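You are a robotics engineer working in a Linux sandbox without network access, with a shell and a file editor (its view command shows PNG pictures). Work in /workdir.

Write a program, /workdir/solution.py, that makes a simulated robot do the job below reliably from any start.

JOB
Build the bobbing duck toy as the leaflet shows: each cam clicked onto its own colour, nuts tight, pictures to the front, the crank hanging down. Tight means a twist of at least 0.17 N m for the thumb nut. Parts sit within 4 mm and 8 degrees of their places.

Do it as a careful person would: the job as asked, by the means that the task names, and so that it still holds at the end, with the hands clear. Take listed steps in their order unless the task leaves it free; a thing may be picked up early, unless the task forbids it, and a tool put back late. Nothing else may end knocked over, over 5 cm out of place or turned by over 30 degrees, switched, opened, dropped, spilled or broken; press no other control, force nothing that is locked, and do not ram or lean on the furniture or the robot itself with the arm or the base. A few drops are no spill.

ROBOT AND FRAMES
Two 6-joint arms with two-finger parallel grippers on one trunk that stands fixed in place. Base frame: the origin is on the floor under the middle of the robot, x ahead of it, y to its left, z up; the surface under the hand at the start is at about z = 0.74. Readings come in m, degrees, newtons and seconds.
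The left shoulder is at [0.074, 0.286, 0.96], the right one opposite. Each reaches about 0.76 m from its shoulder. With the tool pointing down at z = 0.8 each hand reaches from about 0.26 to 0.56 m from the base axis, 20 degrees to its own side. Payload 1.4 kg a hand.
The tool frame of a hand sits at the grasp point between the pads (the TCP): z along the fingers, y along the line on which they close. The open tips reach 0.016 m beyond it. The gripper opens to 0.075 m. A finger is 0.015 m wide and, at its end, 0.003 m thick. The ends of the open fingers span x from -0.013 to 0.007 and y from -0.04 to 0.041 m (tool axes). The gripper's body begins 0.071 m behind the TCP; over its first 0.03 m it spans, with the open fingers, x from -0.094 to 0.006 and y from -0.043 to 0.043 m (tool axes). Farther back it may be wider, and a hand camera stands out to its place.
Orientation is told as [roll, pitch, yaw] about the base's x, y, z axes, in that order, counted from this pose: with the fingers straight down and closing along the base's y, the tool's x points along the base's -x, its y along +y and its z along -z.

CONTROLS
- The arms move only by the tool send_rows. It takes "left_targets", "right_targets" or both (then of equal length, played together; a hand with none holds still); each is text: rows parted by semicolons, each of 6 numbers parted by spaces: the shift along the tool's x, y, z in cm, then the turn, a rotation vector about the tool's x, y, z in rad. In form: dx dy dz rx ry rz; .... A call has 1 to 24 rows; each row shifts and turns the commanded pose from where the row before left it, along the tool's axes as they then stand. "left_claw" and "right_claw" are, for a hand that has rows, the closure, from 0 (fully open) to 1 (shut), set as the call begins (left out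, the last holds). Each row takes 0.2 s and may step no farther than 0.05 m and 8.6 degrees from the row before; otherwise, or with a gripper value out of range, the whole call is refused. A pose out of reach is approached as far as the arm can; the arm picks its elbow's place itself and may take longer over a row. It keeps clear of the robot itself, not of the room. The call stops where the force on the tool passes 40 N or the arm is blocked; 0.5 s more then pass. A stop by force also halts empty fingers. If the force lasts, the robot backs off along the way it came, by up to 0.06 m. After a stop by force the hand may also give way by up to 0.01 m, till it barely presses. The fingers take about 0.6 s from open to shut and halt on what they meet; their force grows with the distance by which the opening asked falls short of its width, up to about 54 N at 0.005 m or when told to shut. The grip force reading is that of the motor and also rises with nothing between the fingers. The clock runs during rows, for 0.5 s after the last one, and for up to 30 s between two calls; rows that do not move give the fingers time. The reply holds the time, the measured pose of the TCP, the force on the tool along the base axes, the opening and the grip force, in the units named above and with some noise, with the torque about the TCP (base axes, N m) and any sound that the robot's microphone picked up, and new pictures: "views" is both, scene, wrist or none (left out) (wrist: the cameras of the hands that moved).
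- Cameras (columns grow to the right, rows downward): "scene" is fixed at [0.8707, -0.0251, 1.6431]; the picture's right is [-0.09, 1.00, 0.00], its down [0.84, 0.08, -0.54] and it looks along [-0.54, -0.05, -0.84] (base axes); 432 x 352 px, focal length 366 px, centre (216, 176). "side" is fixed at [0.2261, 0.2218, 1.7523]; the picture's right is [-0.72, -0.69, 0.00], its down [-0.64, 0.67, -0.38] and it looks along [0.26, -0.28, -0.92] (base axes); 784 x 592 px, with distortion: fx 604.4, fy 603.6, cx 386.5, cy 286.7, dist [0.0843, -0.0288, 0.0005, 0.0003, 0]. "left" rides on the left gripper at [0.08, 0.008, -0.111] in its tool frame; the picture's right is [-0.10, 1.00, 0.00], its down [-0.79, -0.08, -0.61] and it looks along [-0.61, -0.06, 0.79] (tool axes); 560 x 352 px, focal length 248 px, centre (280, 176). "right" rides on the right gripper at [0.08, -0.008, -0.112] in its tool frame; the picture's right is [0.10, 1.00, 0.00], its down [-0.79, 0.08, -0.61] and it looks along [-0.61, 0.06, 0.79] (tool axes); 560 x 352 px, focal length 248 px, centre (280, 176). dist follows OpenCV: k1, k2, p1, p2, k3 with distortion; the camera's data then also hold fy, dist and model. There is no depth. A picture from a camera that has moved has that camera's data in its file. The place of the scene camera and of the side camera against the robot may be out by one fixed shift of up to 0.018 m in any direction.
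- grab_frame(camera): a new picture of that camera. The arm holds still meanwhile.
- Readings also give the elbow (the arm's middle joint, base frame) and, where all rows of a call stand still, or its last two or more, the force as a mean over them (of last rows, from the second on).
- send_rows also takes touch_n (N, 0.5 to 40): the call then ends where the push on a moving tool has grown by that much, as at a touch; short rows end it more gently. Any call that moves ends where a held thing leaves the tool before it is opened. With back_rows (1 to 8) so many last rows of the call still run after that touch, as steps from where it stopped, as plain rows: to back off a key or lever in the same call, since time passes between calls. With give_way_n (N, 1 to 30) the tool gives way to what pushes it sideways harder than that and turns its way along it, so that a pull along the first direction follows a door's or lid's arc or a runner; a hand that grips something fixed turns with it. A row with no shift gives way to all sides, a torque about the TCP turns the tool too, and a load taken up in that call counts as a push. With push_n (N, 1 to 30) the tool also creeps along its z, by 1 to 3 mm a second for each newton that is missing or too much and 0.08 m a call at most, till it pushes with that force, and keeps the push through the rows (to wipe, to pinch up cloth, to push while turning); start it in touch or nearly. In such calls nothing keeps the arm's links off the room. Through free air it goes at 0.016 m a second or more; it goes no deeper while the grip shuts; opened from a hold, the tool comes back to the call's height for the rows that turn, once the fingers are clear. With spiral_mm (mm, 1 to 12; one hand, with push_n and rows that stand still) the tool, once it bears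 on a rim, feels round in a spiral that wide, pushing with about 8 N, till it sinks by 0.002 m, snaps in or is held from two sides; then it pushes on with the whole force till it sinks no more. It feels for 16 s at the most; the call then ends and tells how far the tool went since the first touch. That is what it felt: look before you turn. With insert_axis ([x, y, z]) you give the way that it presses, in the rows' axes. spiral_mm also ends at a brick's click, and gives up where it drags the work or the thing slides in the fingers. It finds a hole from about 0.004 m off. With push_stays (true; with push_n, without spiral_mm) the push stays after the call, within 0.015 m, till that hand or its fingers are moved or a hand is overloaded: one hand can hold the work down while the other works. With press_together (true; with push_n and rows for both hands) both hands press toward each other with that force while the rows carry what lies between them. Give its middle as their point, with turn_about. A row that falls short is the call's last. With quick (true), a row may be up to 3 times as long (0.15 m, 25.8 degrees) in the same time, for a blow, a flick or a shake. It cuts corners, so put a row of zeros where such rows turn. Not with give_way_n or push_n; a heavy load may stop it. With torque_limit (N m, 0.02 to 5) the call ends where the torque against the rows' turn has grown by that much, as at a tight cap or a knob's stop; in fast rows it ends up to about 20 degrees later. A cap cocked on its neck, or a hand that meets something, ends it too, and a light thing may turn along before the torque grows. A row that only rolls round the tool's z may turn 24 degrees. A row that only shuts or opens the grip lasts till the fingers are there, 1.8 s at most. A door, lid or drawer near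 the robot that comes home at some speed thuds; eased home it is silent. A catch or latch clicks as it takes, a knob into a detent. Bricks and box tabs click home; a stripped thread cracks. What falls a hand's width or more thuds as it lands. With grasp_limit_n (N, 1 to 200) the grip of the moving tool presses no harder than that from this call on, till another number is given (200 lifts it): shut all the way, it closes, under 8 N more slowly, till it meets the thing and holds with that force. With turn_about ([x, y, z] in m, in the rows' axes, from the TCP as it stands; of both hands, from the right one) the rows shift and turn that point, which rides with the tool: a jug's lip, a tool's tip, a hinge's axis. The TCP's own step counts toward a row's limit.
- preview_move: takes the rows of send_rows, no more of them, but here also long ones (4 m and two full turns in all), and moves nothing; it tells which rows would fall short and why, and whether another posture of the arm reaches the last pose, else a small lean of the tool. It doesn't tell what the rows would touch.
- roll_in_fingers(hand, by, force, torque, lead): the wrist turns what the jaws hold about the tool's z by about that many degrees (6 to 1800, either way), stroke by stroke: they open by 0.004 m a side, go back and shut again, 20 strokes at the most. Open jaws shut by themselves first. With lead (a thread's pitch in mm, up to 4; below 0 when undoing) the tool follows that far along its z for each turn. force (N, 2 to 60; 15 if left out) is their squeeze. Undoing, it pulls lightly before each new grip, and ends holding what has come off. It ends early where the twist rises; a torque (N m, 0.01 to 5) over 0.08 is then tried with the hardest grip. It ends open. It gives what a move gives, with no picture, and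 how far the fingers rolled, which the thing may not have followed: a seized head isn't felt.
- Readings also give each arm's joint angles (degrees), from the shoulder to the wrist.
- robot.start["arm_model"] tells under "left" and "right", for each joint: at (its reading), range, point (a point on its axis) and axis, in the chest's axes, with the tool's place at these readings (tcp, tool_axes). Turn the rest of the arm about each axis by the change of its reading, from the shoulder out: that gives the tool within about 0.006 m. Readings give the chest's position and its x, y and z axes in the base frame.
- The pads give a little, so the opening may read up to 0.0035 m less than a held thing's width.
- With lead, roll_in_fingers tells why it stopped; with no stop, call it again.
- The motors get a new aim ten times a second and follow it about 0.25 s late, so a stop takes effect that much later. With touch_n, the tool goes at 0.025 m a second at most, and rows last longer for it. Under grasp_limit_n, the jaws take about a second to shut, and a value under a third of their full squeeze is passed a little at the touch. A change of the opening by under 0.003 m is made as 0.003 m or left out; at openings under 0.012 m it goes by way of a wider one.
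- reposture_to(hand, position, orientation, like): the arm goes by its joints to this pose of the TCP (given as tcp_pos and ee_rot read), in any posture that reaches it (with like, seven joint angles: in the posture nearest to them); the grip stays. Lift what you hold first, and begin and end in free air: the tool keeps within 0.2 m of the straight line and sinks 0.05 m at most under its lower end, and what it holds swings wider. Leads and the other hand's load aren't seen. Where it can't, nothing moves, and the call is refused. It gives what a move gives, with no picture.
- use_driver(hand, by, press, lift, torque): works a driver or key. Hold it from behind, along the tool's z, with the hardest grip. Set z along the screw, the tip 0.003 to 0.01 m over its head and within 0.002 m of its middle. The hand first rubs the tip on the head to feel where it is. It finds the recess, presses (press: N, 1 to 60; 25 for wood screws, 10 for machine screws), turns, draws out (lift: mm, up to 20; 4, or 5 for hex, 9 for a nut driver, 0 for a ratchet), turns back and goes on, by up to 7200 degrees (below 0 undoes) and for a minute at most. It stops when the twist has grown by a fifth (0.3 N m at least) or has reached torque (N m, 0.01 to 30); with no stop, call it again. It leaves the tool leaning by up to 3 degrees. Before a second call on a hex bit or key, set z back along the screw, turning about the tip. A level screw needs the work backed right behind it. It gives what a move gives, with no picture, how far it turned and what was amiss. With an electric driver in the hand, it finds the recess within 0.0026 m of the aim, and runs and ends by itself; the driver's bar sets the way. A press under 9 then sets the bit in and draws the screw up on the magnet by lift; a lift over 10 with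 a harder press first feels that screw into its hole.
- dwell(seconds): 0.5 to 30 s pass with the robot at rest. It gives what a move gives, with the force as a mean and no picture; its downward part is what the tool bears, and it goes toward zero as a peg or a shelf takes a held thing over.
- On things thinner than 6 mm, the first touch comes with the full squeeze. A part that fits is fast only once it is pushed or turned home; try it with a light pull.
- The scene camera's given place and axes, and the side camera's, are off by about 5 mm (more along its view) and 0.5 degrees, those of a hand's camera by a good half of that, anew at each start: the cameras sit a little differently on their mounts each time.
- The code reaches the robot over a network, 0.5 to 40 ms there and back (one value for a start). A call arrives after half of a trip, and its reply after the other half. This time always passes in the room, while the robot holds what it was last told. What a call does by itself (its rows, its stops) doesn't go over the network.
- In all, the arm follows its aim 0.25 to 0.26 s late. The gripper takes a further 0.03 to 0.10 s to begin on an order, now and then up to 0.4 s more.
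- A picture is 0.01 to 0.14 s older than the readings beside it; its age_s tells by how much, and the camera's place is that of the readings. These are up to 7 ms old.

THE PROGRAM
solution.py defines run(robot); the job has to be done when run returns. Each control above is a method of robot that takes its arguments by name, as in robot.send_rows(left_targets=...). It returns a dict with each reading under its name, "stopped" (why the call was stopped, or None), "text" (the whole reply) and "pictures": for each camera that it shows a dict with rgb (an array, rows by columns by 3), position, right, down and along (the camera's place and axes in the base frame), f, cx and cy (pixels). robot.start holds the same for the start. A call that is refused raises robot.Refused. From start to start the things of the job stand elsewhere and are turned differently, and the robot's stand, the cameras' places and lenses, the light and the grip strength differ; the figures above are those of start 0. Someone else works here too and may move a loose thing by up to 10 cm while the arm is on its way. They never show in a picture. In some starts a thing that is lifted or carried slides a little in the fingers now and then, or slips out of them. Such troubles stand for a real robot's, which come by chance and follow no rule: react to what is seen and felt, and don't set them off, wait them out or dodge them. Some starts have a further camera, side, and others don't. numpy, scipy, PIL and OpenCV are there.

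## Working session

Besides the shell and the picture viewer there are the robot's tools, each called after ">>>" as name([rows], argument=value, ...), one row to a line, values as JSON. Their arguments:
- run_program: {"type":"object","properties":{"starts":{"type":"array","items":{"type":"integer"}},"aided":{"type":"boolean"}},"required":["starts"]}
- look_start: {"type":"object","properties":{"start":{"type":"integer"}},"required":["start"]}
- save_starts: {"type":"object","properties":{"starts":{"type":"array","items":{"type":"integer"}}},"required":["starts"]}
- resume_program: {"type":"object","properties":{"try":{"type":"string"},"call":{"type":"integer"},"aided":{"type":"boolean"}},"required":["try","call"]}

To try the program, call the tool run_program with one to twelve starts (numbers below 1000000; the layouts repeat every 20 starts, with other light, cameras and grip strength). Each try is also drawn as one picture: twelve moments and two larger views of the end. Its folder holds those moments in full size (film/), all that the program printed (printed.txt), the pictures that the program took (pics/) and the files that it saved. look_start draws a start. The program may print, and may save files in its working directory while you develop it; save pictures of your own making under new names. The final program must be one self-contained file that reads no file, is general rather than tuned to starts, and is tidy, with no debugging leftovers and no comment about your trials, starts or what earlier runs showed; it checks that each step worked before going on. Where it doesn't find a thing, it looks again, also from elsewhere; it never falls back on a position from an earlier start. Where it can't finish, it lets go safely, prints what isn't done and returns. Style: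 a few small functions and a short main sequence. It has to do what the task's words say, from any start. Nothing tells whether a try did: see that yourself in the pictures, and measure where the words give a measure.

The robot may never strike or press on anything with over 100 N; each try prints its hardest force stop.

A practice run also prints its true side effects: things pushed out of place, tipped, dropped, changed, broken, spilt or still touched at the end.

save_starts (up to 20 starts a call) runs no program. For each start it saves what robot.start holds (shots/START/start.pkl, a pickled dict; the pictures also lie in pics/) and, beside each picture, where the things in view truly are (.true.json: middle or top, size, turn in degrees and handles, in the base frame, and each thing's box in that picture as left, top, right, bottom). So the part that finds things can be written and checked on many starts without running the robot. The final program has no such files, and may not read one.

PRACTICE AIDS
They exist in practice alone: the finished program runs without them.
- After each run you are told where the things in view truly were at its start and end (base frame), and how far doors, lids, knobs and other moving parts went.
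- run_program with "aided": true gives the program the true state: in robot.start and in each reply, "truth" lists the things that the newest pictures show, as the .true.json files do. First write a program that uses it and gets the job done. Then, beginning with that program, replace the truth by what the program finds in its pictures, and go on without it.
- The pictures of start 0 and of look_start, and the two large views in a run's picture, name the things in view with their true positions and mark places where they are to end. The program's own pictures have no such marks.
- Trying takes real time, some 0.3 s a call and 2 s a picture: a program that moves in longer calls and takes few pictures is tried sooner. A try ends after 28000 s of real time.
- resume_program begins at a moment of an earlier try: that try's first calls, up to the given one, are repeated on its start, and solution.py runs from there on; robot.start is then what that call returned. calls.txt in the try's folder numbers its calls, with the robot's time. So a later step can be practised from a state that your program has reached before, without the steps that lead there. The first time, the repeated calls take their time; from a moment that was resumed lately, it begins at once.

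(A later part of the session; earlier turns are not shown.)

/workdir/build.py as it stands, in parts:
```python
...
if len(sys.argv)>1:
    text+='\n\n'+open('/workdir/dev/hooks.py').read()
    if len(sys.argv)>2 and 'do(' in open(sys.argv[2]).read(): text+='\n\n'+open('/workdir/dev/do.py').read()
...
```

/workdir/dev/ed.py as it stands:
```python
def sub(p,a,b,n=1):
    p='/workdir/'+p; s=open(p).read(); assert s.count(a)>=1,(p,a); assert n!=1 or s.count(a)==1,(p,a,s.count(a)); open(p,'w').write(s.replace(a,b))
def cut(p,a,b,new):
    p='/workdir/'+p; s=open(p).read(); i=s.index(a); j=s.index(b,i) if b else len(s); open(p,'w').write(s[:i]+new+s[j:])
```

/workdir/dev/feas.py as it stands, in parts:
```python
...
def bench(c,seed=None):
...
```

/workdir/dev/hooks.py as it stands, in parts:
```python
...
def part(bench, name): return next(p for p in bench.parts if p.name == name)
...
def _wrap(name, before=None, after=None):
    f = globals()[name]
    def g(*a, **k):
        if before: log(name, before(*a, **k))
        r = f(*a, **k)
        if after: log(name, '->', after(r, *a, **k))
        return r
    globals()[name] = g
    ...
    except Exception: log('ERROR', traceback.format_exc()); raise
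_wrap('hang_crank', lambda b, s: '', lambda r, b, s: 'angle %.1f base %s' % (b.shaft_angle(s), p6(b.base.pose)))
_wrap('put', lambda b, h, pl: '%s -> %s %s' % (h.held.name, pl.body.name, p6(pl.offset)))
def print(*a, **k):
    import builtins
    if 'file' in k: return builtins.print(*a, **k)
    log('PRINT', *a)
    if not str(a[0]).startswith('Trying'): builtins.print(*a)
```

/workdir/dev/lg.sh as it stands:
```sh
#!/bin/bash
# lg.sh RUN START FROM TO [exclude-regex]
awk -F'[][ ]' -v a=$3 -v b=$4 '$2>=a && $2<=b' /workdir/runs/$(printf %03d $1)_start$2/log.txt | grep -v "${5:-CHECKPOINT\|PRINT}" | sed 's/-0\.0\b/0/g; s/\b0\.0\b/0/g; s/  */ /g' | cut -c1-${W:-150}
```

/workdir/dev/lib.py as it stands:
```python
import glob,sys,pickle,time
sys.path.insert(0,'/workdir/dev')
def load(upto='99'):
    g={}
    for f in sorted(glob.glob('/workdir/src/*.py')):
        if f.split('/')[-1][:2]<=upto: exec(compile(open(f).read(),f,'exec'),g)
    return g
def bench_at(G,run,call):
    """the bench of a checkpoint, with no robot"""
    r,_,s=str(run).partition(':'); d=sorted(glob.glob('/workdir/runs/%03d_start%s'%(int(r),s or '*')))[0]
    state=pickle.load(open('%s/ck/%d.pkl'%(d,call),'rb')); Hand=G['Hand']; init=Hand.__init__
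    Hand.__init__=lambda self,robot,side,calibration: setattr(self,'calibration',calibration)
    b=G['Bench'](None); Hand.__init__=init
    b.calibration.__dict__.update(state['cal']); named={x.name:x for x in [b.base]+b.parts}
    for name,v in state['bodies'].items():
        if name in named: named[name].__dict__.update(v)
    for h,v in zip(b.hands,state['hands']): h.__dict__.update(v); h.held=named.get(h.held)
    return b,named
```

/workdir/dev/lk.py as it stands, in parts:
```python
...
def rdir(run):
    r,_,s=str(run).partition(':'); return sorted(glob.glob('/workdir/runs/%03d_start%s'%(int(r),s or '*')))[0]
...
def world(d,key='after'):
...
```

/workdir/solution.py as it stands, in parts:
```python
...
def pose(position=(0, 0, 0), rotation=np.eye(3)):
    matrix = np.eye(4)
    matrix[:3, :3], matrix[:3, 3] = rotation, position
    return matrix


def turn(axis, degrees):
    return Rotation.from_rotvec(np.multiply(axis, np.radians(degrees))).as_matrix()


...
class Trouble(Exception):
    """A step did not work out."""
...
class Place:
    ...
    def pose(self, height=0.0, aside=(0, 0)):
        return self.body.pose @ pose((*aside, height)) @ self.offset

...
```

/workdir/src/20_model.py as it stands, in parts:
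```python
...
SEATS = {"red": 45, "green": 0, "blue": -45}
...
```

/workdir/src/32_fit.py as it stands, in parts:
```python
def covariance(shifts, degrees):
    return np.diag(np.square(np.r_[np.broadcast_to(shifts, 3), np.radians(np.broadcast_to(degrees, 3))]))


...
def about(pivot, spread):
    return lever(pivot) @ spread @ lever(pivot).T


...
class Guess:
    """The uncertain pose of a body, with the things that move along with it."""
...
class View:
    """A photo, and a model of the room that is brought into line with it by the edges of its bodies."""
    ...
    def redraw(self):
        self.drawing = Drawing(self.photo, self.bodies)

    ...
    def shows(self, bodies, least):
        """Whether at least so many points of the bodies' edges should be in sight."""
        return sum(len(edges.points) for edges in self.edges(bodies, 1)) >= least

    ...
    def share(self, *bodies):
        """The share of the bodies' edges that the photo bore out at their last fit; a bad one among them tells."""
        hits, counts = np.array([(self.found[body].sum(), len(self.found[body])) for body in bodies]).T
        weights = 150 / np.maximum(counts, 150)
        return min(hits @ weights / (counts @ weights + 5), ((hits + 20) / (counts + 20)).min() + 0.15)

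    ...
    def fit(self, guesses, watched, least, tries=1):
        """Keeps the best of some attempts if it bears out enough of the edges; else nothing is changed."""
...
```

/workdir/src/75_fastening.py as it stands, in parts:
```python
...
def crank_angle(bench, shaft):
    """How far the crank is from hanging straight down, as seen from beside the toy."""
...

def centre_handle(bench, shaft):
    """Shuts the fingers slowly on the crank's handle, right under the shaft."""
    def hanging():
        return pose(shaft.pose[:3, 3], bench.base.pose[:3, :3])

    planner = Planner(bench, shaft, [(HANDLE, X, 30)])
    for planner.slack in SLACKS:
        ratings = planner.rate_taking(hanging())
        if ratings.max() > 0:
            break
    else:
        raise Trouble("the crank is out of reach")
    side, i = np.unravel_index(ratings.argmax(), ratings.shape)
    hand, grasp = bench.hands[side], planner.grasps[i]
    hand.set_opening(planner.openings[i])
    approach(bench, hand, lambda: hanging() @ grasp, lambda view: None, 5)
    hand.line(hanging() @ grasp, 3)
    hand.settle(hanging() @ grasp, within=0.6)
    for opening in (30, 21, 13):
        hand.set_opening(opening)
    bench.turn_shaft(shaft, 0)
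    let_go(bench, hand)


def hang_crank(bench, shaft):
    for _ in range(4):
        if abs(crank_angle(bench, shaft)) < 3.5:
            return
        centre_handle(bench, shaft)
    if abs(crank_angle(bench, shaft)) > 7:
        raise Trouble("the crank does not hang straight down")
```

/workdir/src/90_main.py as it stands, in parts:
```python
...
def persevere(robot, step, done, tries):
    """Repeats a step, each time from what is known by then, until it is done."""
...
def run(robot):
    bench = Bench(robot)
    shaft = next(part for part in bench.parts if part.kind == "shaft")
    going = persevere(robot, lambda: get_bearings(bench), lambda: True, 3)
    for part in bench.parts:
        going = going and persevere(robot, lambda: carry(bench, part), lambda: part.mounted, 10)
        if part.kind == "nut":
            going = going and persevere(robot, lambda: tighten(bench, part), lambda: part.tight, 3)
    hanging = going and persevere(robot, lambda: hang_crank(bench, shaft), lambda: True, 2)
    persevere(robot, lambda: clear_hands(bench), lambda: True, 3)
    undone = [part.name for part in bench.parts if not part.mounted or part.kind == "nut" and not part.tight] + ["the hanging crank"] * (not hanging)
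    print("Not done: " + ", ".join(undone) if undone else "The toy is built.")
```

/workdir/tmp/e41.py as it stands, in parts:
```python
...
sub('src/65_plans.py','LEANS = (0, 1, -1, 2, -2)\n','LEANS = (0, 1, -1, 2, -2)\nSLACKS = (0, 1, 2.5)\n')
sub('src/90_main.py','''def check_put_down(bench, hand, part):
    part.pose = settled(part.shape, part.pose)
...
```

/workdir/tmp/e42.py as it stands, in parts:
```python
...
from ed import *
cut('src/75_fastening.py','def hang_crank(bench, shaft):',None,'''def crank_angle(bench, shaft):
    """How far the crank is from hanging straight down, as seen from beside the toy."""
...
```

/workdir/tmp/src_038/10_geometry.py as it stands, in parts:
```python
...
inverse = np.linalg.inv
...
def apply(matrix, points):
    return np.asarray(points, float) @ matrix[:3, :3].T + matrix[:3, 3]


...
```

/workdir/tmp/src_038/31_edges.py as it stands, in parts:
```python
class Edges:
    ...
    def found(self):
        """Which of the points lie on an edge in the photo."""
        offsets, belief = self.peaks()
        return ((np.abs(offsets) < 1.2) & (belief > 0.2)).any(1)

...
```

```bash
cd /workdir; cat > tmp/e43.py <<'EOF'
import sys; sys.path.insert(0,'/workdir/dev')
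from ed import *
sub('src/75_fastening.py','''def centre_handle(bench, shaft):
    """Shuts the fingers slowly on the crank's handle, right under the shaft."""
    def hanging():
        return pose(shaft.pose[:3, 3], bench.base.pose[:3, :3])
''','''def set_crank(bench, shaft, angle):
    """Shuts the fingers slowly on the crank's handle, where it is to be."""
    def hanging():
        return pose(shaft.pose[:3, 3], bench.base.pose[:3, :3] @ turn(Y, angle))
''')
cut('src/75_fastening.py','def hang_crank(bench, shaft):',None,'''def hang_crank(bench, shaft, within):
    """Sets the crank until it hangs down within some degrees, allowing each time for what it fell short by."""
    angle, aim = crank_angle(bench, shaft), 0
    for _ in range(4):
        if abs(angle) > within:
            set_crank(bench, shaft, aim)
            angle = crank_angle(bench, shaft)
            aim = np.clip(aim - 0.7 * angle, -8, 8)
    if abs(angle) > 7:
        raise Trouble("the crank does not hang straight down")
''')
sub('src/90_main.py','''    for part in bench.parts:
        going = going and''','''    for part in bench.parts:
        if going and part.kind == "deck":
            persevere(robot, lambda: hang_crank(bench, shaft, 3), lambda: True, 2)
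        going = going and''')
sub('src/90_main.py','hanging = going and persevere(robot, lambda: hang_crank(bench, shaft), ','hanging = going and persevere(robot, lambda: hang_crank(bench, shaft, 5), ')
sub('dev/hooks.py',"_wrap('hang_crank', lambda b, s: '', lambda r, b, s: ","_wrap('set_crank', lambda b, s, a: '%.1f' % a)\n_wrap('hang_crank', lambda b, s, w: '', lambda r, b, s, w: ")
EOF
python3 tmp/e43.py; python3 build.py dev; python3 -c "import runpy; runpy.run_path('solution.py')"; cp -r src tmp/src_043
```

```text
2259 lines
```

>>> run_program(starts=[40,41,42,43,44,47,48,49,50,55])

```text
start 40: the program ran to its end; ended at 1392 s after 816 calls; force stops 0; side effects: none; picture: runs/043_start40/film.png
truly, at the start (base frame, m): side cheek middle [0.534, 0.26, 0.792], turned -90.0 degrees; side cheek middle [0.534, 0.16, 0.792], turned -90.0 degrees; crankshaft middle [0.529, -0.061, 0.778], turned -90.0 degrees; pond deck middle [0.274, -0.06, 0.757], turned -90.0 degrees; push rod middle [0.534, -0.27, 0.789], turned -90.0 degrees; rod duck middle [0.374, -0.259, 0.765], turned -90.0 degrees; push rod middle [0.534, -0.33, 0.789], turned -90.0 degrees; rod duck middle [0.368, -0.314, 0.765], turned 160.0 degrees; push rod middle [0.534, -0.39, 0.789], turned -90.0 degrees; rod duck middle [0.374, -0.403, 0.765], turned -90.0 degrees; teal wave crest middle [0.399, 0.23, 0.767], turned -90.0 degrees; blue wave crest middle [0.464, 0.23, 0.772], turned -90.0 degrees; bulrush middle [0.329, 0.275, 0.793], turned -90.0 degrees; bulrush middle [0.329, 0.145, 0.793], turned -90.0 degrees; card frog middle [0.329, 0.21, 0.774], turned -90.0 degrees; red cam middle [0.459, -0.395, 0.765], turned -90.0 degrees
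truly, at the end (base frame, m): side cheek middle [0.409, 0.039, 0.795], turned 180.0 degrees; side cheek middle [0.409, -0.161, 0.795], turned -180.0 degrees; crankshaft middle [0.409, -0.075, 0.792], turned -90.0 degrees; pond deck middle [0.408, -0.06, 0.845], turned -90.0 degrees; push rod middle [0.407, -0.015, 0.866], turned -180.0 degrees; rod duck middle [0.407, -0.06, 0.9], turned -90.0 degrees; push rod middle [0.407, -0.061, 0.858], turned 0.0 degrees; rod duck middle [0.406, -0.014, 0.908], turned -90.0 degrees; push rod middle [0.407, -0.106, 0.855], turned -90.0 degrees; rod duck middle [0.407, -0.104, 0.897], turned -90.0 degrees; teal wave crest middle [0.389, -0.06, 0.856], turned -90.0 degrees; blue wave crest middle [0.427, -0.06, 0.861], turned -90.0 degrees; bulrush middle [0.36, 0.012, 0.796], turned -90.0 degrees; bulrush middle [0.36, -0.133, 0.796], turned -90.0 degrees; card frog middle [0.36, -0.061, 0.777], turned -90.0 degrees; red cam middle [0.409, -0.015, 0.811], turned -90.0 degrees
The toy is built.

start 41: the program ran to its end; ended at 1582 s after 985 calls; force stops 0; side effects: none; picture: runs/043_start41/film.png
truly, at the start (base frame, m): side cheek middle [0.534, 0.36, 0.792], turned -90.0 degrees; side cheek middle [0.534, 0.26, 0.792], turned -90.0 degrees; crankshaft middle [0.529, 0.04, 0.778], turned -90.0 degrees; pond deck middle [0.274, 0.04, 0.757], turned -90.0 degrees; push rod middle [0.534, -0.17, 0.789], turned -90.0 degrees; rod duck middle [0.368, -0.175, 0.765], turned -112.0 degrees; push rod middle [0.534, -0.23, 0.789], turned -90.0 degrees; rod duck middle [0.391, -0.231, 0.765], turned 156.0 degrees; push rod middle [0.534, -0.29, 0.789], turned -90.0 degrees; rod duck middle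 [0.36, -0.292, 0.765], turned 6.0 degrees; teal wave crest middle [0.399, 0.33, 0.767], turned -90.0 degrees; blue wave crest middle [0.464, 0.33, 0.772], turned -90.0 degrees; bulrush middle [0.329, 0.375, 0.793], turned -90.0 degrees; bulrush middle [0.329, 0.245, 0.793], turned -90.0 degrees; card frog middle [0.329, 0.31, 0.774], turned -90.0 degrees; red cam middle [0.459, -0.295, 0.765], turned -90.0 degrees
truly, at the end (base frame, m): side cheek middle [0.407, 0.141, 0.795], turned -179.0 degrees; side cheek middle [0.412, -0.059, 0.795], turned -178.0 degrees; crankshaft middle [0.41, 0.025, 0.792], turned -89.0 degrees; pond deck middle [0.408, 0.041, 0.845], turned -89.0 degrees; push rod middle [0.406, 0.086, 0.866], turned -179.0 degrees; rod duck middle [0.412, -0.003, 0.897], turned -89.0 degrees; push rod middle [0.408, 0.041, 0.858], turned -179.0 degrees; rod duck middle [0.403, 0.087, 0.908], turned -88.0 degrees; push rod middle [0.41, -0.004, 0.855], turned -179.0 degrees; rod duck middle [0.406, 0.042, 0.9], turned -89.0 degrees; teal wave crest middle [0.39, 0.04, 0.856], turned -89.0 degrees; blue wave crest middle [0.427, 0.041, 0.861], turned -89.0 degrees; bulrush middle [0.359, 0.112, 0.796], turned -89.0 degrees; bulrush middle [0.362, -0.031, 0.796], turned -89.0 degrees; card frog middle [0.361, 0.04, 0.777], turned -89.0 degrees; red cam middle [0.409, 0.085, 0.811], turned -89.0 degrees
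The toy is built.

start 42: the program ran to its end; ended at 2323 s after 1879 calls; force stops 0; side effects: none; picture: runs/043_start42/film.png
truly, at the start (base frame, m): side cheek middle [0.534, 0.31, 0.792], turned -90.0 degrees; side cheek middle [0.534, 0.21, 0.792], turned -90.0 degrees; crankshaft middle [0.529, -0.011, 0.778], turned -90.0 degrees; pond deck middle [0.274, -0.01, 0.757], turned -90.0 degrees; push rod middle [0.534, -0.22, 0.789], turned -90.0 degrees; rod duck middle [0.374, -0.209, 0.765], turned -90.0 degrees; push rod middle [0.534, -0.28, 0.789], turned -90.0 degrees; rod duck middle [0.38, -0.272, 0.765], turned -108.0 degrees; push rod middle [0.534, -0.34, 0.789], turned -90.0 degrees; rod duck middle [0.374, -0.353, 0.765], turned -90.0 degrees; teal wave crest middle [0.399, 0.28, 0.767], turned -90.0 degrees; blue wave crest middle [0.464, 0.28, 0.772], turned -90.0 degrees; bulrush middle [0.329, 0.325, 0.793], turned -90.0 degrees; bulrush middle [0.329, 0.195, 0.793], turned -90.0 degrees; card frog middle [0.329, 0.26, 0.774], turned -90.0 degrees; red cam middle [0.459, -0.345, 0.765], turned -90.0 degrees
truly, at the end (base frame, m): side cheek middle [0.409, 0.087, 0.795], turned 180.0 degrees; side cheek middle [0.41, -0.113, 0.795], turned -180.0 degrees; crankshaft middle [0.409, -0.028, 0.792], turned -90.0 degrees; pond deck middle [0.409, -0.013, 0.845], turned 90.0 degrees; push rod middle [0.534, -0.22, 0.789], turned -90.0 degrees; rod duck middle [0.374, -0.21, 0.765], turned -90.0 degrees; push rod middle [0.534, -0.28, 0.789], turned -90.0 degrees; rod duck middle [0.381, -0.273, 0.765], turned -108.0 degrees; push rod middle [0.534, -0.34, 0.789], turned -90.0 degrees; rod duck middle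 [0.374, -0.354, 0.765], turned -90.0 degrees; teal wave crest middle [0.266, -0.099, 0.765], turned -89.0 degrees; blue wave crest middle [0.464, 0.28, 0.772], turned -90.0 degrees; bulrush middle [0.329, 0.325, 0.793], turned -90.0 degrees; bulrush middle [0.329, 0.195, 0.793], turned -90.0 degrees; card frog middle [0.329, 0.26, 0.774], turned -90.0 degrees; red cam middle [0.409, 0.033, 0.811], turned -90.0 degrees
Not done: teal wave, navy wave, red cam's rod, green cam's rod, blue cam's rod, red cam's duck, green cam's duck, blue cam's duck, right bulrush, left bulrush, card frog, the hanging crank

start 43: the program ran to its end; ended at 525 s after 147 calls; force stops 0; side effects: none; picture: runs/043_start43/film.png
truly, at the start (base frame, m): side cheek middle [0.484, 0.41, 0.792], turned -90.0 degrees; side cheek middle [0.484, 0.31, 0.792], turned -90.0 degrees; crankshaft middle [0.479, 0.089, 0.778], turned -90.0 degrees; pond deck middle [0.224, 0.09, 0.757], turned -90.0 degrees; push rod middle [0.484, -0.12, 0.789], turned -90.0 degrees; rod duck middle [0.324, -0.109, 0.765], turned -90.0 degrees; push rod middle [0.484, -0.18, 0.789], turned -90.0 degrees; rod duck middle [0.341, -0.183, 0.765], turned -36.0 degrees; push rod middle [0.484, -0.24, 0.789], turned -90.0 degrees; rod duck middle [0.314, -0.243, 0.765], turned 145.0 degrees; teal wave crest middle [0.349, 0.38, 0.767], turned -90.0 degrees; blue wave crest middle [0.414, 0.38, 0.772], turned -90.0 degrees; bulrush middle [0.279, 0.425, 0.793], turned -90.0 degrees; bulrush middle [0.279, 0.295, 0.793], turned -90.0 degrees; card frog middle [0.279, 0.36, 0.774], turned -90.0 degrees; red cam middle [0.409, -0.245, 0.765], turned -90.0 degrees
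truly, at the end (base frame, m): side cheek middle [0.358, 0.19, 0.795], turned 0.0 degrees; side cheek middle [0.358, -0.01, 0.795], turned 180.0 degrees; crankshaft middle [0.359, 0.074, 0.792], turned -90.0 degrees; pond deck middle [0.224, 0.09, 0.757], turned -90.0 degrees; push rod middle [0.484, -0.12, 0.789], turned -90.0 degrees; rod duck middle [0.324, -0.109, 0.765], turned -90.0 degrees; push rod middle [0.484, -0.18, 0.789], turned -90.0 degrees; rod duck middle [0.341, -0.183, 0.765], turned -36.0 degrees; push rod middle [0.484, -0.24, 0.789], turned -90.0 degrees; rod duck middle [0.314, -0.243, 0.765], turned 145.0 degrees; teal wave crest middle [0.349, 0.38, 0.767], turned -90.0 degrees; blue wave crest middle [0.414, 0.38, 0.772], turned -90.0 degrees; bulrush middle [0.279, 0.425, 0.793], turned -90.0 degrees; bulrush middle [0.279, 0.295, 0.793], turned -90.0 degrees; card frog middle [0.279, 0.36, 0.774], turned -90.0 degrees; red cam middle [0.409, -0.245, 0.765], turned -90.0 degrees
Not done: blue cam, green cam, red cam, pond deck, left nut, right nut, teal wave, navy wave, red cam's rod, green cam's rod, blue cam's rod, red cam's duck, green cam's duck, blue cam's duck, right bulrush, left bulrush, card frog, the hanging crank

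start 44: the program ran to its end; ended at 1585 s after 895 calls; force stops 0; side effects: none; picture: runs/043_start44/film.png
truly, at the start (base frame, m): side cheek middle [0.484, 0.26, 0.792], turned -90.0 degrees; side cheek middle [0.484, 0.16, 0.792], turned -90.0 degrees; crankshaft middle [0.479, -0.061, 0.778], turned -90.0 degrees; pond deck middle [0.224, -0.06, 0.757], turned -90.0 degrees; push rod middle [0.484, -0.27, 0.789], turned -90.0 degrees; rod duck middle [0.324, -0.259, 0.765], turned -90.0 degrees; push rod middle [0.484, -0.33, 0.789], turned -90.0 degrees; rod duck middle [0.304, -0.331, 0.765], turned -90.0 degrees; push rod middle [0.484, -0.39, 0.789], turned -90.0 degrees; rod duck middle [0.324, -0.403, 0.765], turned -90.0 degrees; teal wave crest middle [0.349, 0.23, 0.767], turned -90.0 degrees; blue wave crest middle [0.414, 0.23, 0.772], turned -90.0 degrees; bulrush middle [0.279, 0.275, 0.793], turned -90.0 degrees; bulrush middle [0.279, 0.145, 0.793], turned -90.0 degrees; card frog middle [0.279, 0.21, 0.774], turned -90.0 degrees; red cam middle [0.409, -0.395, 0.765], turned -90.0 degrees
truly, at the end (base frame, m): side cheek middle [0.359, 0.041, 0.795], turned -180.0 degrees; side cheek middle [0.36, -0.159, 0.795], turned -180.0 degrees; crankshaft middle [0.359, -0.074, 0.792], turned -90.0 degrees; pond deck middle [0.359, -0.059, 0.845], turned -89.0 degrees; push rod middle [0.358, -0.014, 0.866], turned 1.0 degrees; rod duck middle [0.362, -0.103, 0.897], turned -89.0 degrees; push rod middle [0.36, -0.059, 0.858], turned 1.0 degrees; rod duck middle [0.356, -0.013, 0.908], turned -89.0 degrees; push rod middle [0.36, -0.104, 0.855], turned 1.0 degrees; rod duck middle [0.361, -0.058, 0.9],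 turned -89.0 degrees; teal wave crest middle [0.34, -0.059, 0.856], turned -89.0 degrees; blue wave crest middle [0.378, -0.059, 0.861], turned -89.0 degrees; bulrush middle [0.311, 0.013, 0.796], turned -90.0 degrees; bulrush middle [0.312, -0.131, 0.796], turned -89.0 degrees; card frog middle [0.311, -0.06, 0.777], turned -90.0 degrees; red cam middle [0.359, -0.014, 0.811], turned 90.0 degrees
The toy is built.

start 47: the program ran to its end; ended at 1447 s after 816 calls; force stops 0; side effects: none; picture: runs/043_start47/film.png
truly, at the start (base frame, m): side cheek middle [0.484, 0.21, 0.792], turned -90.0 degrees; side cheek middle [0.484, 0.11, 0.792], turned -90.0 degrees; crankshaft middle [0.479, -0.111, 0.778], turned -90.0 degrees; pond deck middle [0.224, -0.11, 0.757], turned -90.0 degrees; push rod middle [0.484, -0.32, 0.789], turned -90.0 degrees; rod duck middle [0.309, -0.3, 0.765], turned -67.0 degrees; push rod middle [0.484, -0.38, 0.789], turned -90.0 degrees; rod duck middle [0.332, -0.368, 0.765], turned -90.0 degrees; push rod middle [0.484, -0.44, 0.789], turned -90.0 degrees; rod duck middle [0.324, -0.453, 0.765], turned -90.0 degrees; teal wave crest middle [0.349, 0.18, 0.767], turned -90.0 degrees; blue wave crest middle [0.414, 0.18, 0.772], turned -90.0 degrees; bulrush middle [0.279, 0.225, 0.793], turned -90.0 degrees; bulrush middle [0.279, 0.095, 0.793], turned -90.0 degrees; card frog middle [0.279, 0.16, 0.774], turned -90.0 degrees; red cam middle [0.409, -0.445, 0.765], turned -90.0 degrees
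truly, at the end (base frame, m): side cheek middle [0.361, -0.009, 0.795], turned -179.0 degrees; side cheek middle [0.363, -0.209, 0.795], turned 1.0 degrees; crankshaft middle [0.362, -0.126, 0.792], turned -89.0 degrees; pond deck middle [0.361, -0.109, 0.845], turned -89.0 degrees; push rod middle [0.36, -0.064, 0.866], turned 1.0 degrees; rod duck middle [0.36, -0.108, 0.9], turned -89.0 degrees; push rod middle [0.36, -0.109, 0.858], turned 1.0 degrees; rod duck middle [0.359, -0.063, 0.908], turned -88.0 degrees; push rod middle [0.361, -0.154, 0.855], turned 1.0 degrees; rod duck middle [0.36, -0.153, 0.897], turned -89.0 degrees; teal wave crest middle [0.342, -0.108, 0.856], turned -89.0 degrees; blue wave crest middle [0.38, -0.108, 0.861], turned -89.0 degrees; bulrush middle [0.313, -0.037, 0.796], turned -90.0 degrees; bulrush middle [0.314, -0.182, 0.796], turned -90.0 degrees; card frog middle [0.313, -0.11, 0.777], turned -90.0 degrees; red cam middle [0.362, -0.065, 0.811], turned 91.0 degrees
The toy is built.

start 48: the program ran to its end; ended at 1526 s after 879 calls; force stops 0; side effects: none; picture: runs/043_start48/film.png
truly, at the start (base frame, m): side cheek middle [0.534, 0.26, 0.792], turned -90.0 degrees; side cheek middle [0.534, 0.16, 0.792], turned -90.0 degrees; crankshaft middle [0.529, -0.061, 0.778], turned -90.0 degrees; pond deck middle [0.274, -0.06, 0.757], turned -90.0 degrees; push rod middle [0.534, -0.27, 0.789], turned -90.0 degrees; rod duck middle [0.374, -0.259, 0.765], turned -90.0 degrees; push rod middle [0.534, -0.33, 0.789], turned -90.0 degrees; rod duck middle [0.354, -0.331, 0.765], turned -90.0 degrees; push rod middle [0.534, -0.39, 0.789], turned -90.0 degrees; rod duck middle [0.374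, -0.403, 0.765], turned -90.0 degrees; teal wave crest middle [0.399, 0.23, 0.767], turned -90.0 degrees; blue wave crest middle [0.464, 0.23, 0.772], turned -90.0 degrees; bulrush middle [0.329, 0.275, 0.793], turned -90.0 degrees; bulrush middle [0.329, 0.145, 0.793], turned -90.0 degrees; card frog middle [0.329, 0.21, 0.774], turned -90.0 degrees; red cam middle [0.459, -0.395, 0.765], turned -90.0 degrees
truly, at the end (base frame, m): side cheek middle [0.409, 0.041, 0.795], turned -179.0 degrees; side cheek middle [0.411, -0.159, 0.795], turned -179.0 degrees; crankshaft middle [0.41, -0.075, 0.792], turned -89.0 degrees; pond deck middle [0.409, -0.059, 0.845], turned -89.0 degrees; push rod middle [0.407, -0.014, 0.866], turned 1.0 degrees; rod duck middle [0.404, -0.014, 0.908], turned -89.0 degrees; push rod middle [0.408, -0.059, 0.858], turned -89.0 degrees; rod duck middle [0.406, -0.058, 0.9], turned -89.0 degrees; push rod middle [0.409, -0.104, 0.855], turned 1.0 degrees; rod duck middle [0.408, -0.103, 0.897], turned -89.0 degrees; teal wave crest middle [0.39, -0.058, 0.856], turned -89.0 degrees; blue wave crest middle [0.428, -0.058, 0.861], turned -89.0 degrees; bulrush middle [0.361, 0.013, 0.796], turned -89.0 degrees; bulrush middle [0.362, -0.132, 0.796], turned -90.0 degrees; card frog middle [0.361, -0.06, 0.777], turned -89.0 degrees; red cam middle [0.41, -0.015, 0.811], turned -90.0 degrees
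The toy is built.

start 49: the program ran to its end; ended at 1477 s after 836 calls; force stops 0; side effects: none; picture: runs/043_start49/film.png
truly, at the start (base frame, m): side cheek middle [0.484, 0.31, 0.792], turned -90.0 degrees; side cheek middle [0.484, 0.21, 0.792], turned -90.0 degrees; crankshaft middle [0.479, -0.011, 0.778], turned -90.0 degrees; pond deck middle [0.224, -0.01, 0.757], turned -90.0 degrees; push rod middle [0.484, -0.22, 0.789], turned -90.0 degrees; rod duck middle [0.324, -0.209, 0.765], turned -90.0 degrees; push rod middle [0.484, -0.28, 0.789], turned -90.0 degrees; rod duck middle [0.304, -0.281, 0.765], turned -90.0 degrees; push rod middle [0.484, -0.34, 0.789], turned -90.0 degrees; rod duck middle [0.324, -0.353, 0.765], turned -90.0 degrees; teal wave crest middle [0.349, 0.28, 0.767], turned -90.0 degrees; blue wave crest middle [0.414, 0.28, 0.772], turned -90.0 degrees; bulrush middle [0.279, 0.325, 0.793], turned -90.0 degrees; bulrush middle [0.279, 0.195, 0.793], turned -90.0 degrees; card frog middle [0.279, 0.26, 0.774], turned -90.0 degrees; red cam middle [0.409, -0.345, 0.765], turned -90.0 degrees
truly, at the end (base frame, m): side cheek middle [0.359, 0.091, 0.795], turned 180.0 degrees; side cheek middle [0.359, -0.109, 0.795], turned -180.0 degrees; crankshaft middle [0.36, -0.025, 0.792], turned -90.0 degrees; pond deck middle [0.359, -0.009, 0.845], turned -90.0 degrees; push rod middle [0.358, 0.037, 0.866], turned 0.0 degrees; rod duck middle [0.357, -0.053, 0.897], turned -90.0 degrees; push rod middle [0.358, -0.008, 0.858], turned 0.0 degrees; rod duck middle [0.357, -0.007, 0.9], turned -90.0 degrees; push rod middle [0.358, -0.053, 0.855], turned 0.0 degrees; rod duck middle [0.356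, 0.038, 0.908], turned -90.0 degrees; teal wave crest middle [0.34, -0.008, 0.856], turned -90.0 degrees; blue wave crest middle [0.378, -0.008, 0.861], turned -90.0 degrees; bulrush middle [0.311, 0.063, 0.796], turned -91.0 degrees; bulrush middle [0.311, -0.081, 0.796], turned -90.0 degrees; card frog middle [0.311, -0.01, 0.777], turned -90.0 degrees; red cam middle [0.36, 0.035, 0.811], turned -90.0 degrees
The toy is built.

start 50: the program ran to its end; ended at 1499 s after 911 calls; force stops 0; side effects: none; picture: runs/043_start50/film.png
truly, at the start (base frame, m): side cheek middle [0.584, 0.26, 0.792], turned -90.0 degrees; side cheek middle [0.584, 0.16, 0.792], turned -90.0 degrees; crankshaft middle [0.579, -0.061, 0.778], turned -90.0 degrees; pond deck middle [0.324, -0.06, 0.757], turned -90.0 degrees; push rod middle [0.584, -0.27, 0.789], turned -90.0 degrees; rod duck middle [0.427, -0.246, 0.765], turned 71.0 degrees; push rod middle [0.584, -0.33, 0.789], turned -90.0 degrees; rod duck middle [0.426, -0.313, 0.765], turned 103.0 degrees; push rod middle [0.584, -0.39, 0.789], turned -90.0 degrees; rod duck middle [0.424, -0.403, 0.765], turned -90.0 degrees; teal wave crest middle [0.449, 0.23, 0.767], turned -90.0 degrees; blue wave crest middle [0.514, 0.23, 0.772], turned -90.0 degrees; bulrush middle [0.379, 0.275, 0.793], turned -90.0 degrees; bulrush middle [0.379, 0.145, 0.793], turned -90.0 degrees; card frog middle [0.379, 0.21, 0.774], turned -90.0 degrees; red cam middle [0.509, -0.395, 0.765], turned -90.0 degrees
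truly, at the end (base frame, m): side cheek middle [0.459, 0.04, 0.795], turned -180.0 degrees; side cheek middle [0.46, -0.16, 0.795], turned -180.0 degrees; crankshaft middle [0.459, -0.076, 0.792], turned -90.0 degrees; pond deck middle [0.458, -0.06, 0.845], turned -90.0 degrees; push rod middle [0.457, -0.015, 0.866], turned -90.0 degrees; rod duck middle [0.457, -0.103, 0.897], turned -90.0 degrees; push rod middle [0.458, -0.059, 0.858], turned -90.0 degrees; rod duck middle [0.456, -0.056, 0.9], turned -90.0 degrees; push rod middle [0.458, -0.105, 0.855], turned -90.0 degrees; rod duck middle [0.454, -0.014, 0.908], turned -90.0 degrees; teal wave crest middle [0.439, -0.059, 0.856], turned -90.0 degrees; blue wave crest middle [0.477, -0.06, 0.861], turned -90.0 degrees; bulrush middle [0.41, 0.011, 0.796], turned -90.0 degrees; bulrush middle [0.411, -0.133, 0.796], turned -90.0 degrees; card frog middle [0.411, -0.061, 0.777], turned -90.0 degrees; red cam middle [0.459, -0.016, 0.811], turned 90.0 degrees
The toy is built.

start 55: the program ran to its end; ended at 1643 s after 950 calls; force stops 0; side effects: none; picture: runs/043_start55/film.png
truly, at the start (base frame, m): side cheek middle [0.584, 0.31, 0.792], turned -90.0 degrees; side cheek middle [0.584, 0.21, 0.792], turned -90.0 degrees; crankshaft middle [0.579, -0.011, 0.778], turned -90.0 degrees; pond deck middle [0.324, -0.01, 0.757], turned -90.0 degrees; push rod middle [0.584, -0.22, 0.789], turned -90.0 degrees; rod duck middle [0.434, -0.224, 0.765], turned -66.0 degrees; push rod middle [0.584, -0.28, 0.789], turned -90.0 degrees; rod duck middle [0.404, -0.281, 0.765], turned -90.0 degrees; push rod middle [0.584, -0.34, 0.789], turned -90.0 degrees; rod duck middle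 [0.435, -0.345, 0.765], turned 105.0 degrees; teal wave crest middle [0.449, 0.28, 0.767], turned -90.0 degrees; blue wave crest middle [0.514, 0.28, 0.772], turned -90.0 degrees; bulrush middle [0.379, 0.325, 0.793], turned -90.0 degrees; bulrush middle [0.379, 0.195, 0.793], turned -90.0 degrees; card frog middle [0.379, 0.26, 0.774], turned -90.0 degrees; red cam middle [0.509, -0.345, 0.765], turned -90.0 degrees
truly, at the end (base frame, m): side cheek middle [0.452, 0.09, 0.795], turned -178.0 degrees; side cheek middle [0.458, -0.11, 0.795], turned -178.0 degrees; crankshaft middle [0.456, -0.024, 0.792], turned -88.0 degrees; pond deck middle [0.454, -0.009, 0.845], turned -88.0 degrees; push rod middle [0.452, 0.035, 0.866], turned -88.0 degrees; rod duck middle [0.45, 0.037, 0.908], turned -88.0 degrees; push rod middle [0.454, -0.01, 0.858], turned -88.0 degrees; rod duck middle [0.452, -0.009, 0.9], turned -89.0 degrees; push rod middle [0.455, -0.055, 0.855], turned -88.0 degrees; rod duck middle [0.454, -0.054, 0.897], turned -88.0 degrees; teal wave crest middle [0.435, -0.009, 0.856], turned -88.0 degrees; blue wave crest middle [0.473, -0.008, 0.861], turned -89.0 degrees; bulrush middle [0.405, 0.06, 0.796], turned -88.0 degrees; bulrush middle [0.409, -0.083, 0.796], turned -88.0 degrees; card frog middle [0.405, -0.018, 0.784], turned -86.0 degrees; red cam middle [0.454, 0.036, 0.811], turned -88.0 degrees
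Not done: card frog, the hanging crank
```

```bash
cd /workdir; python3 dev/sm.py 43 | cut -c1-260
```

```text
== 043_start40 rchee1 lchee1 cshaf1 bcam1 gcam1 rcam2 pdeck1 lnut1 
  [350] !the left hand did not get to its grip p0 rnut1 twave1 nwave1 rrod1 grod1 brod1 rduck1 gduck1 bduck1 rbulr1 lbulr1 cfrog1 
  t=1392 END real 1963 cpu 105
== 043_start41 rchee1 lchee1 cshaf2 bcam1 gcam2 rcam1 pdeck1 lnut2 rnut1 twave1 nwave1 rrod1 grod1 brod1 rduck2 
  [715] NOT HOME green cam's duck (-144.4 -98.7 -135.4 | 0.0 0.2 29.2) p1 
  [722] !the green cam's duck lies otherwise than it seemed to p0 gduck1 bduck16 rbulr1 lbulr1 cfrog1 
  t=1582 END real 2276 cpu 141
== 043_start42 rchee1 lchee1 cshaf1 bcam1 gcam1 rcam1 <stop@190> 
  [191] !the pond deck slipped out of the fingers p0 pdeck1 lnut2 rnut1 
  [707] !the teal wave does not go in p17 + + + + + + + + + 
  t=2323 END real 3164 cpu 179
== 043_start43 rchee1 lchee1 cshaf1 
  [90] !the blue cam is not where it was p0 + + + + + + + + + 
  t=525 END real 724 cpu 250
== 043_start44 rchee1 lchee1 cshaf1 
  [112] NOT HOME blue cam (-90.2 -302.2 -49.4 | 90.1 0.0 -0.0) p0 
  [135] NOT HOME blue cam (16.2 -224.3 -33.8 | 0.1 0.1 150.5) p0 bcam1 gcam1 rcam3 pdeck2 lnut2 <stop@444> 
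  [445] !the right nut slipped out of the fingers p0 rnut1 twave1 nwave1 rrod1 grod1 brod1 rduck1 gduck1 bduck1 rbulr1 lbulr1 cfrog4 
  t=1585 END real 2195 cpu 158
== 043_start47 
  [23] !the right cheek has slid in the fingers p0 rchee2 lchee1 cshaf1 bcam1 gcam3 rcam3 pdeck1 
  [233] !the left nut lies otherwise than it seemed to p0 lnut1 
  [393] !the right nut has slid in the fingers p0 rnut1 twave1 nwave1 rrod1 grod1 brod1 rduck1 
  [689] !the green cam's duck lies otherwise than it seemed to p0 gduck1 bduck1 rbulr1 lbulr1 cfrog1 
  t=1447 END real 2062 cpu 137
== 043_start48 rchee1 lchee1 cshaf1 bcam1 
  [141] NOT HOME green cam (-89.3 -343.0 -49.5 | 89.9 -0.3 -0.3) p0 
  [165] NOT HOME green cam (38.7 -255.6 -42.2 | 0.1 -0.0 61.1) p0 gcam1 rcam2 pdeck1 lnut1 
  [302] !the left hand did not get to its grip p0 + rnut1 twave1 nwave1 rrod1 grod1 brod1 rduck1 
  [749] !the green cam's duck is not where it was p0 gduck1 
  [783] !the blue cam's duck has slid in the fingers p0 bduck1 rbulr1 lbulr1 cfrog1 
  t=1526 END real 2147 cpu 165
== 043_start49 rchee1 lchee1 cshaf1 bcam6 gcam1 rcam2 pdeck1 lnut1 rnut1 twave1 nwave2 rrod1 grod1 brod1 rduck2 gduck1 
  [739] !the blue cam's duck lies otherwise than it seemed to p0 bduck1 rbulr1 lbulr1 cfrog1 
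  t=1477 END real 2068 cpu 122
== 043_start50 rchee1 lchee1 cshaf1 bcam1 gcam2 rcam3 pdeck2 lnut2 rnut2 twave1 nwave1 rrod1 grod1 brod1 rduck3 gduck2 bduck1 rbulr1 lbulr1 cfrog1 
  t=1499 END real 2131 cpu 111
== 043_start55 rchee1 lchee1 cshaf1 
  [116] NOT HOME blue cam (-82.3 -300.9 -48.9 | 89.8 -0.1 -0.1) p0 
  [138] NOT HOME blue cam (-98.6 -121.6 -33.5 | 0.1 0.1 60.5) p0 bcam2 gcam5 rcam1 pdeck2 lnut1 rnut1 twave2 nwave1 rrod1 grod1 brod1 rduck1 gduck2 bduck1 rbulr1 lbulr1 
  [930] !the card frog has slid in the fingers p0 
  [948] NOT HOME card frog (-0.3 -6.1 0.2 | 1.4 -1.9 1.7) p1 
  [948] !no way was found to carry the card frog p0 + + + + + + + 
  t=1643 END real 2299 cpu 173
```

```bash
cd /workdir; for s in 41 48 50; do n=$(grep "put red cam's duck -> red" runs/043_start$s/log.txt | tail -1 | cut -d' ' -f1 | tr -d '['); W=150 dev/lg.sh 43 $s $n $((n+28)) | sed '/DONE/q'; echo; done
```

```text
[666 1133] take -> width 16.3/16.3 grasp off (0.6 0 0.4 | 0 0.1 0)
[666 1133] put red cam's duck -> red cam's rod (0 0 65.5 | 0 0 0)
[669 1141] LOOK 105 r (-1.0 -1.1 -2.0 | -0.3 0.4 -0.1) 0.92/282 0.95/214 0.93/28 base(0.9 -0.1 0 | 0 0 0) 
[669 1141] fit red cam's duck ok 0.68/52 (0 0.3 -0.1 | -0.3 0 0) s1
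[669 1141] fit red cam's rod ok 0.81/59 (0.8 0.2 -0.2 | 0.5 -1.9 2.1) s2
[673 1144] LOOK 106 r (0.7 -0.3 0 | -0.1 -0.1 -0.1) 0.92/302 0.98/196 0.93/30 base(0.2 -0.6 0 | 0 0 0) 
[673 1144] fit red cam's duck ok 0.75/52 (0 0.1 -0.2 | -0.4 0 0) s1
[673 1144] fit red cam's rod ok 0.80/45 (0.6 -0.1 0 | -0.2 -1.6 0.7) s1
[674 1145] slide_in [0. 0.] from (0.2 0.3 14.4 | 0.2 0.4 -0.1)
[676 1148] press 2 () (2.5 2.2 12.3 | 0.6 -0.8 0.1) -> (3.2 2.5 12.2 | 0.1 -0.3 0.1) [-5.3, -3.9, 0.3]
[676 1148] slide_in -> False (3.2 2.5 12.2 | 0.1 -0.3 0.1)
[678 1150] LOOK 107 r (-0.2 -0.1 -0.2 | 0 0.1 0) 0.94/296 0.96/194 0.89/28 
[678 1150] fit red cam's duck ok 0.75/52 (0 0.4 -0.1 | -0.2 0 0) s1
[678 1150] fit red cam's rod ok 0.76/69 (0.7 0.4 -0.7 | 1.2 -1.8 0) s2
[684 1155] slide_in [0. 0.] from (0.4 0.7 11.7 | -0.3 0.3 0)
[687 1159] press 4 ((0, 0, 0),) (1.3 1.5 0 | 0.3 -0.3 0) -> (0 -1.0 -0.6 | -0.5 0.1 -0.1) [-3.8, -2.5, 2.4]
[687 1159] slide_in -> True (0 -1.0 -0.6 | -0.5 0.1 -0.1)
[692 1165] LOOK 108 r (-0.6 0.4 0.3 | 0 0 0.1) 0.90/261 0.98/205 1.00/20 
[692 1165] fit red cam's duck ok 0.77/77 (1.3 -1.2 -0.2 | 1.8 1.9 1.0) s2
[692 1165] fit red cam's duck NO 0.77/74 (0 0 0 | 0 0 0) s0
[692 1165] DONE red cam's duck (0 0.1 0 | 0 -0.1 0)

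[728 1274] take -> width 16.4/16.4 grasp off (0.8 0 -0.1 | 0 0.2 0)
[728 1274] put red cam's duck -> red cam's rod (0 0 65.5 | 0 0 0)
[730 1280] LOOK 116 r (-0.8 -1.4 -1.3 | -0.4 0.3 0.2) 0.97/505 0.97/157 0.97/67 
[730 1280] fit red cam's duck ok 0.84/68 (0 0.5 0.2 | 0.4 0 0.1) s1
[730 1280] fit red cam's rod ok 0.86/39 (0.3 0.7 0 | 1.6 -0.4 0.1) s1
[735 1284] LOOK 117 r (0.6 -0.5 -0.5 | 0 0 -0.1) 0.98/514 0.97/156 1.00/69 base(0.1 0.7 0 | 0 0 0.1) 
[735 1284] fit red cam's duck ok 0.80/69 (0 0.4 0.3 | 0.3 0 -0.1) s1
[735 1284] fit red cam's rod ok 0.78/31 (0.4 -0.1 0 | -0.3 -1.1 0) s1
[738 1287] slide_in [0. 0.] from (-0.7 -0.4 14.5 | -0.2 0.1 0)
[741 1291] press 4 ((0, 0, 0),) (1.0 0.5 -1.1 | -0.1 -0.3 0.1) -> (-0.3 0 -1.5 | -0.2 0.1 0) [1.2, 0.5, 4.4]
[741 1291] slide_in -> True (-0.3 0 -1.5 | -0.2 0.1 0)
[746 1296] LOOK 118 r (0.2 -0.6 0.7 | 0 0 -0.1) 0.98/482 0.98/169 0.98/62 
[746 1296] fit red cam's duck ok 0.82/72 (-0.5 -1.4 -0.1 | 1.9 -0.8 -0.1) s1
[746 1296] DONE red cam's duck (-1.1 0.3 -0.1 | 0 -0.1 0.1)

[728 1221] take -> width 16.2/16.2 grasp off (0.5 0 -1.5 | 0 -0.4 0)
[728 1221] put red cam's duck -> red cam's rod (0 0 65.5 | 0 0 0)
[730 1226] LOOK 111 r (-2.7 -1.4 -1.8 | -0.4 0.5 0) 0.94/744 1.00/144 1.00/58 base(1.0 -0.4 0 | 0 0 0) 
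[730 1226] fit red cam's duck ok 0.68/75 (0 -0.2 0.3 | -0.3 0 0.1) s1
[730 1226] fit red cam's rod NO 0.00/0 (0 0 0 | 0 0 0) s0
[735 1231] LOOK 112 r (-0.3 0.1 0.1 | 0 0 0) 0.94/746 1.00/151 1.00/62 
[735 1231] fit red cam's duck ok 0.71/74 (0 -0.2 0.2 | -0.4 0 -0.1) s1
[735 1231] fit red cam's rod NO 0.00/0 (0 0 0 | 0 0 0) s0
[741 1236] slide_in [0. 0.] from (-0.1 0.1 17.4 | -0.2 0.1 -0.1)
[743 1239] press 2 () (3.3 2.8 13.3 | 0.8 -1.1 0) -> (3.0 2.8 12.7 | 0.6 -0.4 0.1) [-5.7, -2.5, 0.8]
[743 1239] slide_in -> False (3.0 2.8 12.7 | 0.6 -0.4 0.1)
[745 1241] LOOK 113 r (0.1 0 -0.3 | 0 0 -0.1) 0.94/756 0.99/167 0.98/58 
[745 1241] fit red cam's duck ok 0.65/73 (0 -0.2 0.2 | -0.3 0 0) s1
[745 1241] fit red cam's rod NO 0.00/0 (0 0 0 | 0 0 0) s0
[747 1243] slide_in [0. 0.] from (-0.1 0.3 13.5 | -0.1 0 0)
[749 1245] press 2 () (3.6 3.5 13.1 | 1.0 -1.1 0) -> (4.0 3.9 12.8 | 0.9 -0.6 0.1) [-4.4, -2.1, 1.8]
[749 1245] slide_in -> False (4.0 3.9 12.8 | 0.9 -0.6 0.1)
[751 1247] LOOK 114 r (0.4 -0.5 0.1 | 0 -0.1 -0.1) 0.95/753 0.99/156 1.00/58 
[751 1247] fit red cam's duck ok 0.70/75 (0 -0.2 0.2 | -0.3 0 -0.1) s1
[751 1247] fit red cam's rod NO 0.00/0 (0 0 0 | 0 0 0) s0
[752 1248] slide_in [-0. -1.3] from (-0.5 -0.9 13.7 | -0.2 0.1 0.2)
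[755 1252] press 4 ((0, 0, 0),) (1.0 -0.3 -0.2 | 0 -0.2 0) -> (0 -0.6 -0.4 | -0.2 0 0) [1.1, -0.3, 3.9]
[755 1252] slide_in -> True (0 -0.6 -0.4 | -0.2 0 0)
```

```bash
cd /workdir/dev; cat > t39.py <<'EOF'
from lk import *
# track ducks after mounting
run=sys.argv[1]
for f in sorted(glob.glob(rdir(run)+'/look/*.pkl')):
    d=pickle.load(open(f,'rb'))
    if not any('duck' in m for m in d['mounted']) and not any('duck' in s[0] for s in d['subjects']): continue
    ph,B=world(d); v=View(ph,list(B.values())); out=''
    for c in SEATS:
        k=c+" cam's duck"
        if k in B and k!=d['held'] and B[k].pose[2,3]>100:
            B[k].pose=B['base'].pose@B[k].goal; B[c+" cam's rod"].pose=B['base'].pose@B[c+" cam's rod"].goal; v.redraw()
            if v.shows([B[k]],30) and v.fit([Guess(B[k],about(pose(-38*Z),covariance(.6,2.5)),[B[c+" cam's rod"]])],[B[k]],.55,4):
                p=apply(inverse(B['base'].pose@B[k].goal)@B[k].pose,(0,0,16))
                out+=' %s %5.1f %5.1f (%.2f/%d)'%(c,p[0],p[1],v.share(B[k]),len(v.found[B[k]]))
    if out: print(d['n'],d['call'],d['side'][0],d['held'],out)
EOF
python3 t39.py 43:48; python3 t39.py 43:50
```

```text
118 746 r None  red  -1.8  -1.7 (0.82/74)
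124 771 r None  red  -2.0  -1.5 (0.81/59) green  -1.8  -1.4 (0.78/84)
129 788 r blue cam's duck  red  -2.0  -1.2 (0.88/37)
130 802 r None  red  -4.2  -1.8 (0.88/54) green  -2.8  -1.1 (0.78/58) blue  -1.2  -1.0 (0.80/82)
133 814 r right bulrush  blue  -1.3  -0.6 (0.93/107)
134 816 r right bulrush  blue  -1.1  -0.1 (0.91/99)
135 825 r None  red  -4.3  -0.6 (0.90/78) green  -3.8  -0.7 (0.83/37)
138 836 l left bulrush  red  -4.9   0.1 (0.83/156)
139 838 l left bulrush  red  -4.9   0.1 (0.93/127)
140 850 l None  green  -3.4  -0.7 (0.84/40) blue  -2.7   0.7 (0.88/77)
143 864 l card frog  red  -5.5  -0.6 (0.78/177) green  -3.9   0.6 (0.89/212) blue  -2.3   1.8 (0.86/37)
144 866 l card frog  red  -4.7  -0.9 (0.94/121) green  -3.4  -0.2 (0.85/158)
115 760 r None  red  -2.2  -0.3 (0.79/66)
121 795 r None  red  -3.2  -1.6 (0.81/62) green  -0.3   2.0 (0.80/77)
125 811 r blue cam's duck  red  -3.4  -1.1 (0.68/52)
126 825 r None  red  -3.3  -1.1 (0.85/50) green  -2.1   2.2 (0.84/59) blue  -1.9   0.1 (0.84/71)
129 837 r right bulrush  blue  -1.7   0.6 (0.84/91)
130 839 r right bulrush  blue  -1.4   1.3 (0.86/88)
131 853 r None  red  -3.6  -0.3 (0.90/76) green  -2.2   2.7 (0.89/50)
134 866 l left bulrush  red  -4.0   0.3 (0.84/119)
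135 868 l left bulrush  red  -4.3   0.5 (0.92/121)
136 882 l None  green  -2.1   2.4 (0.82/39) blue  -3.7   1.5 (0.91/72)
139 894 l card frog  red  -4.0   0.1 (0.86/185) green  -1.8   3.0 (0.88/163) blue  -2.3   2.2 (0.72/42)
140 896 l card frog  red  -4.1   0.0 (0.73/102) green  -1.8   2.9 (0.83/82)
```

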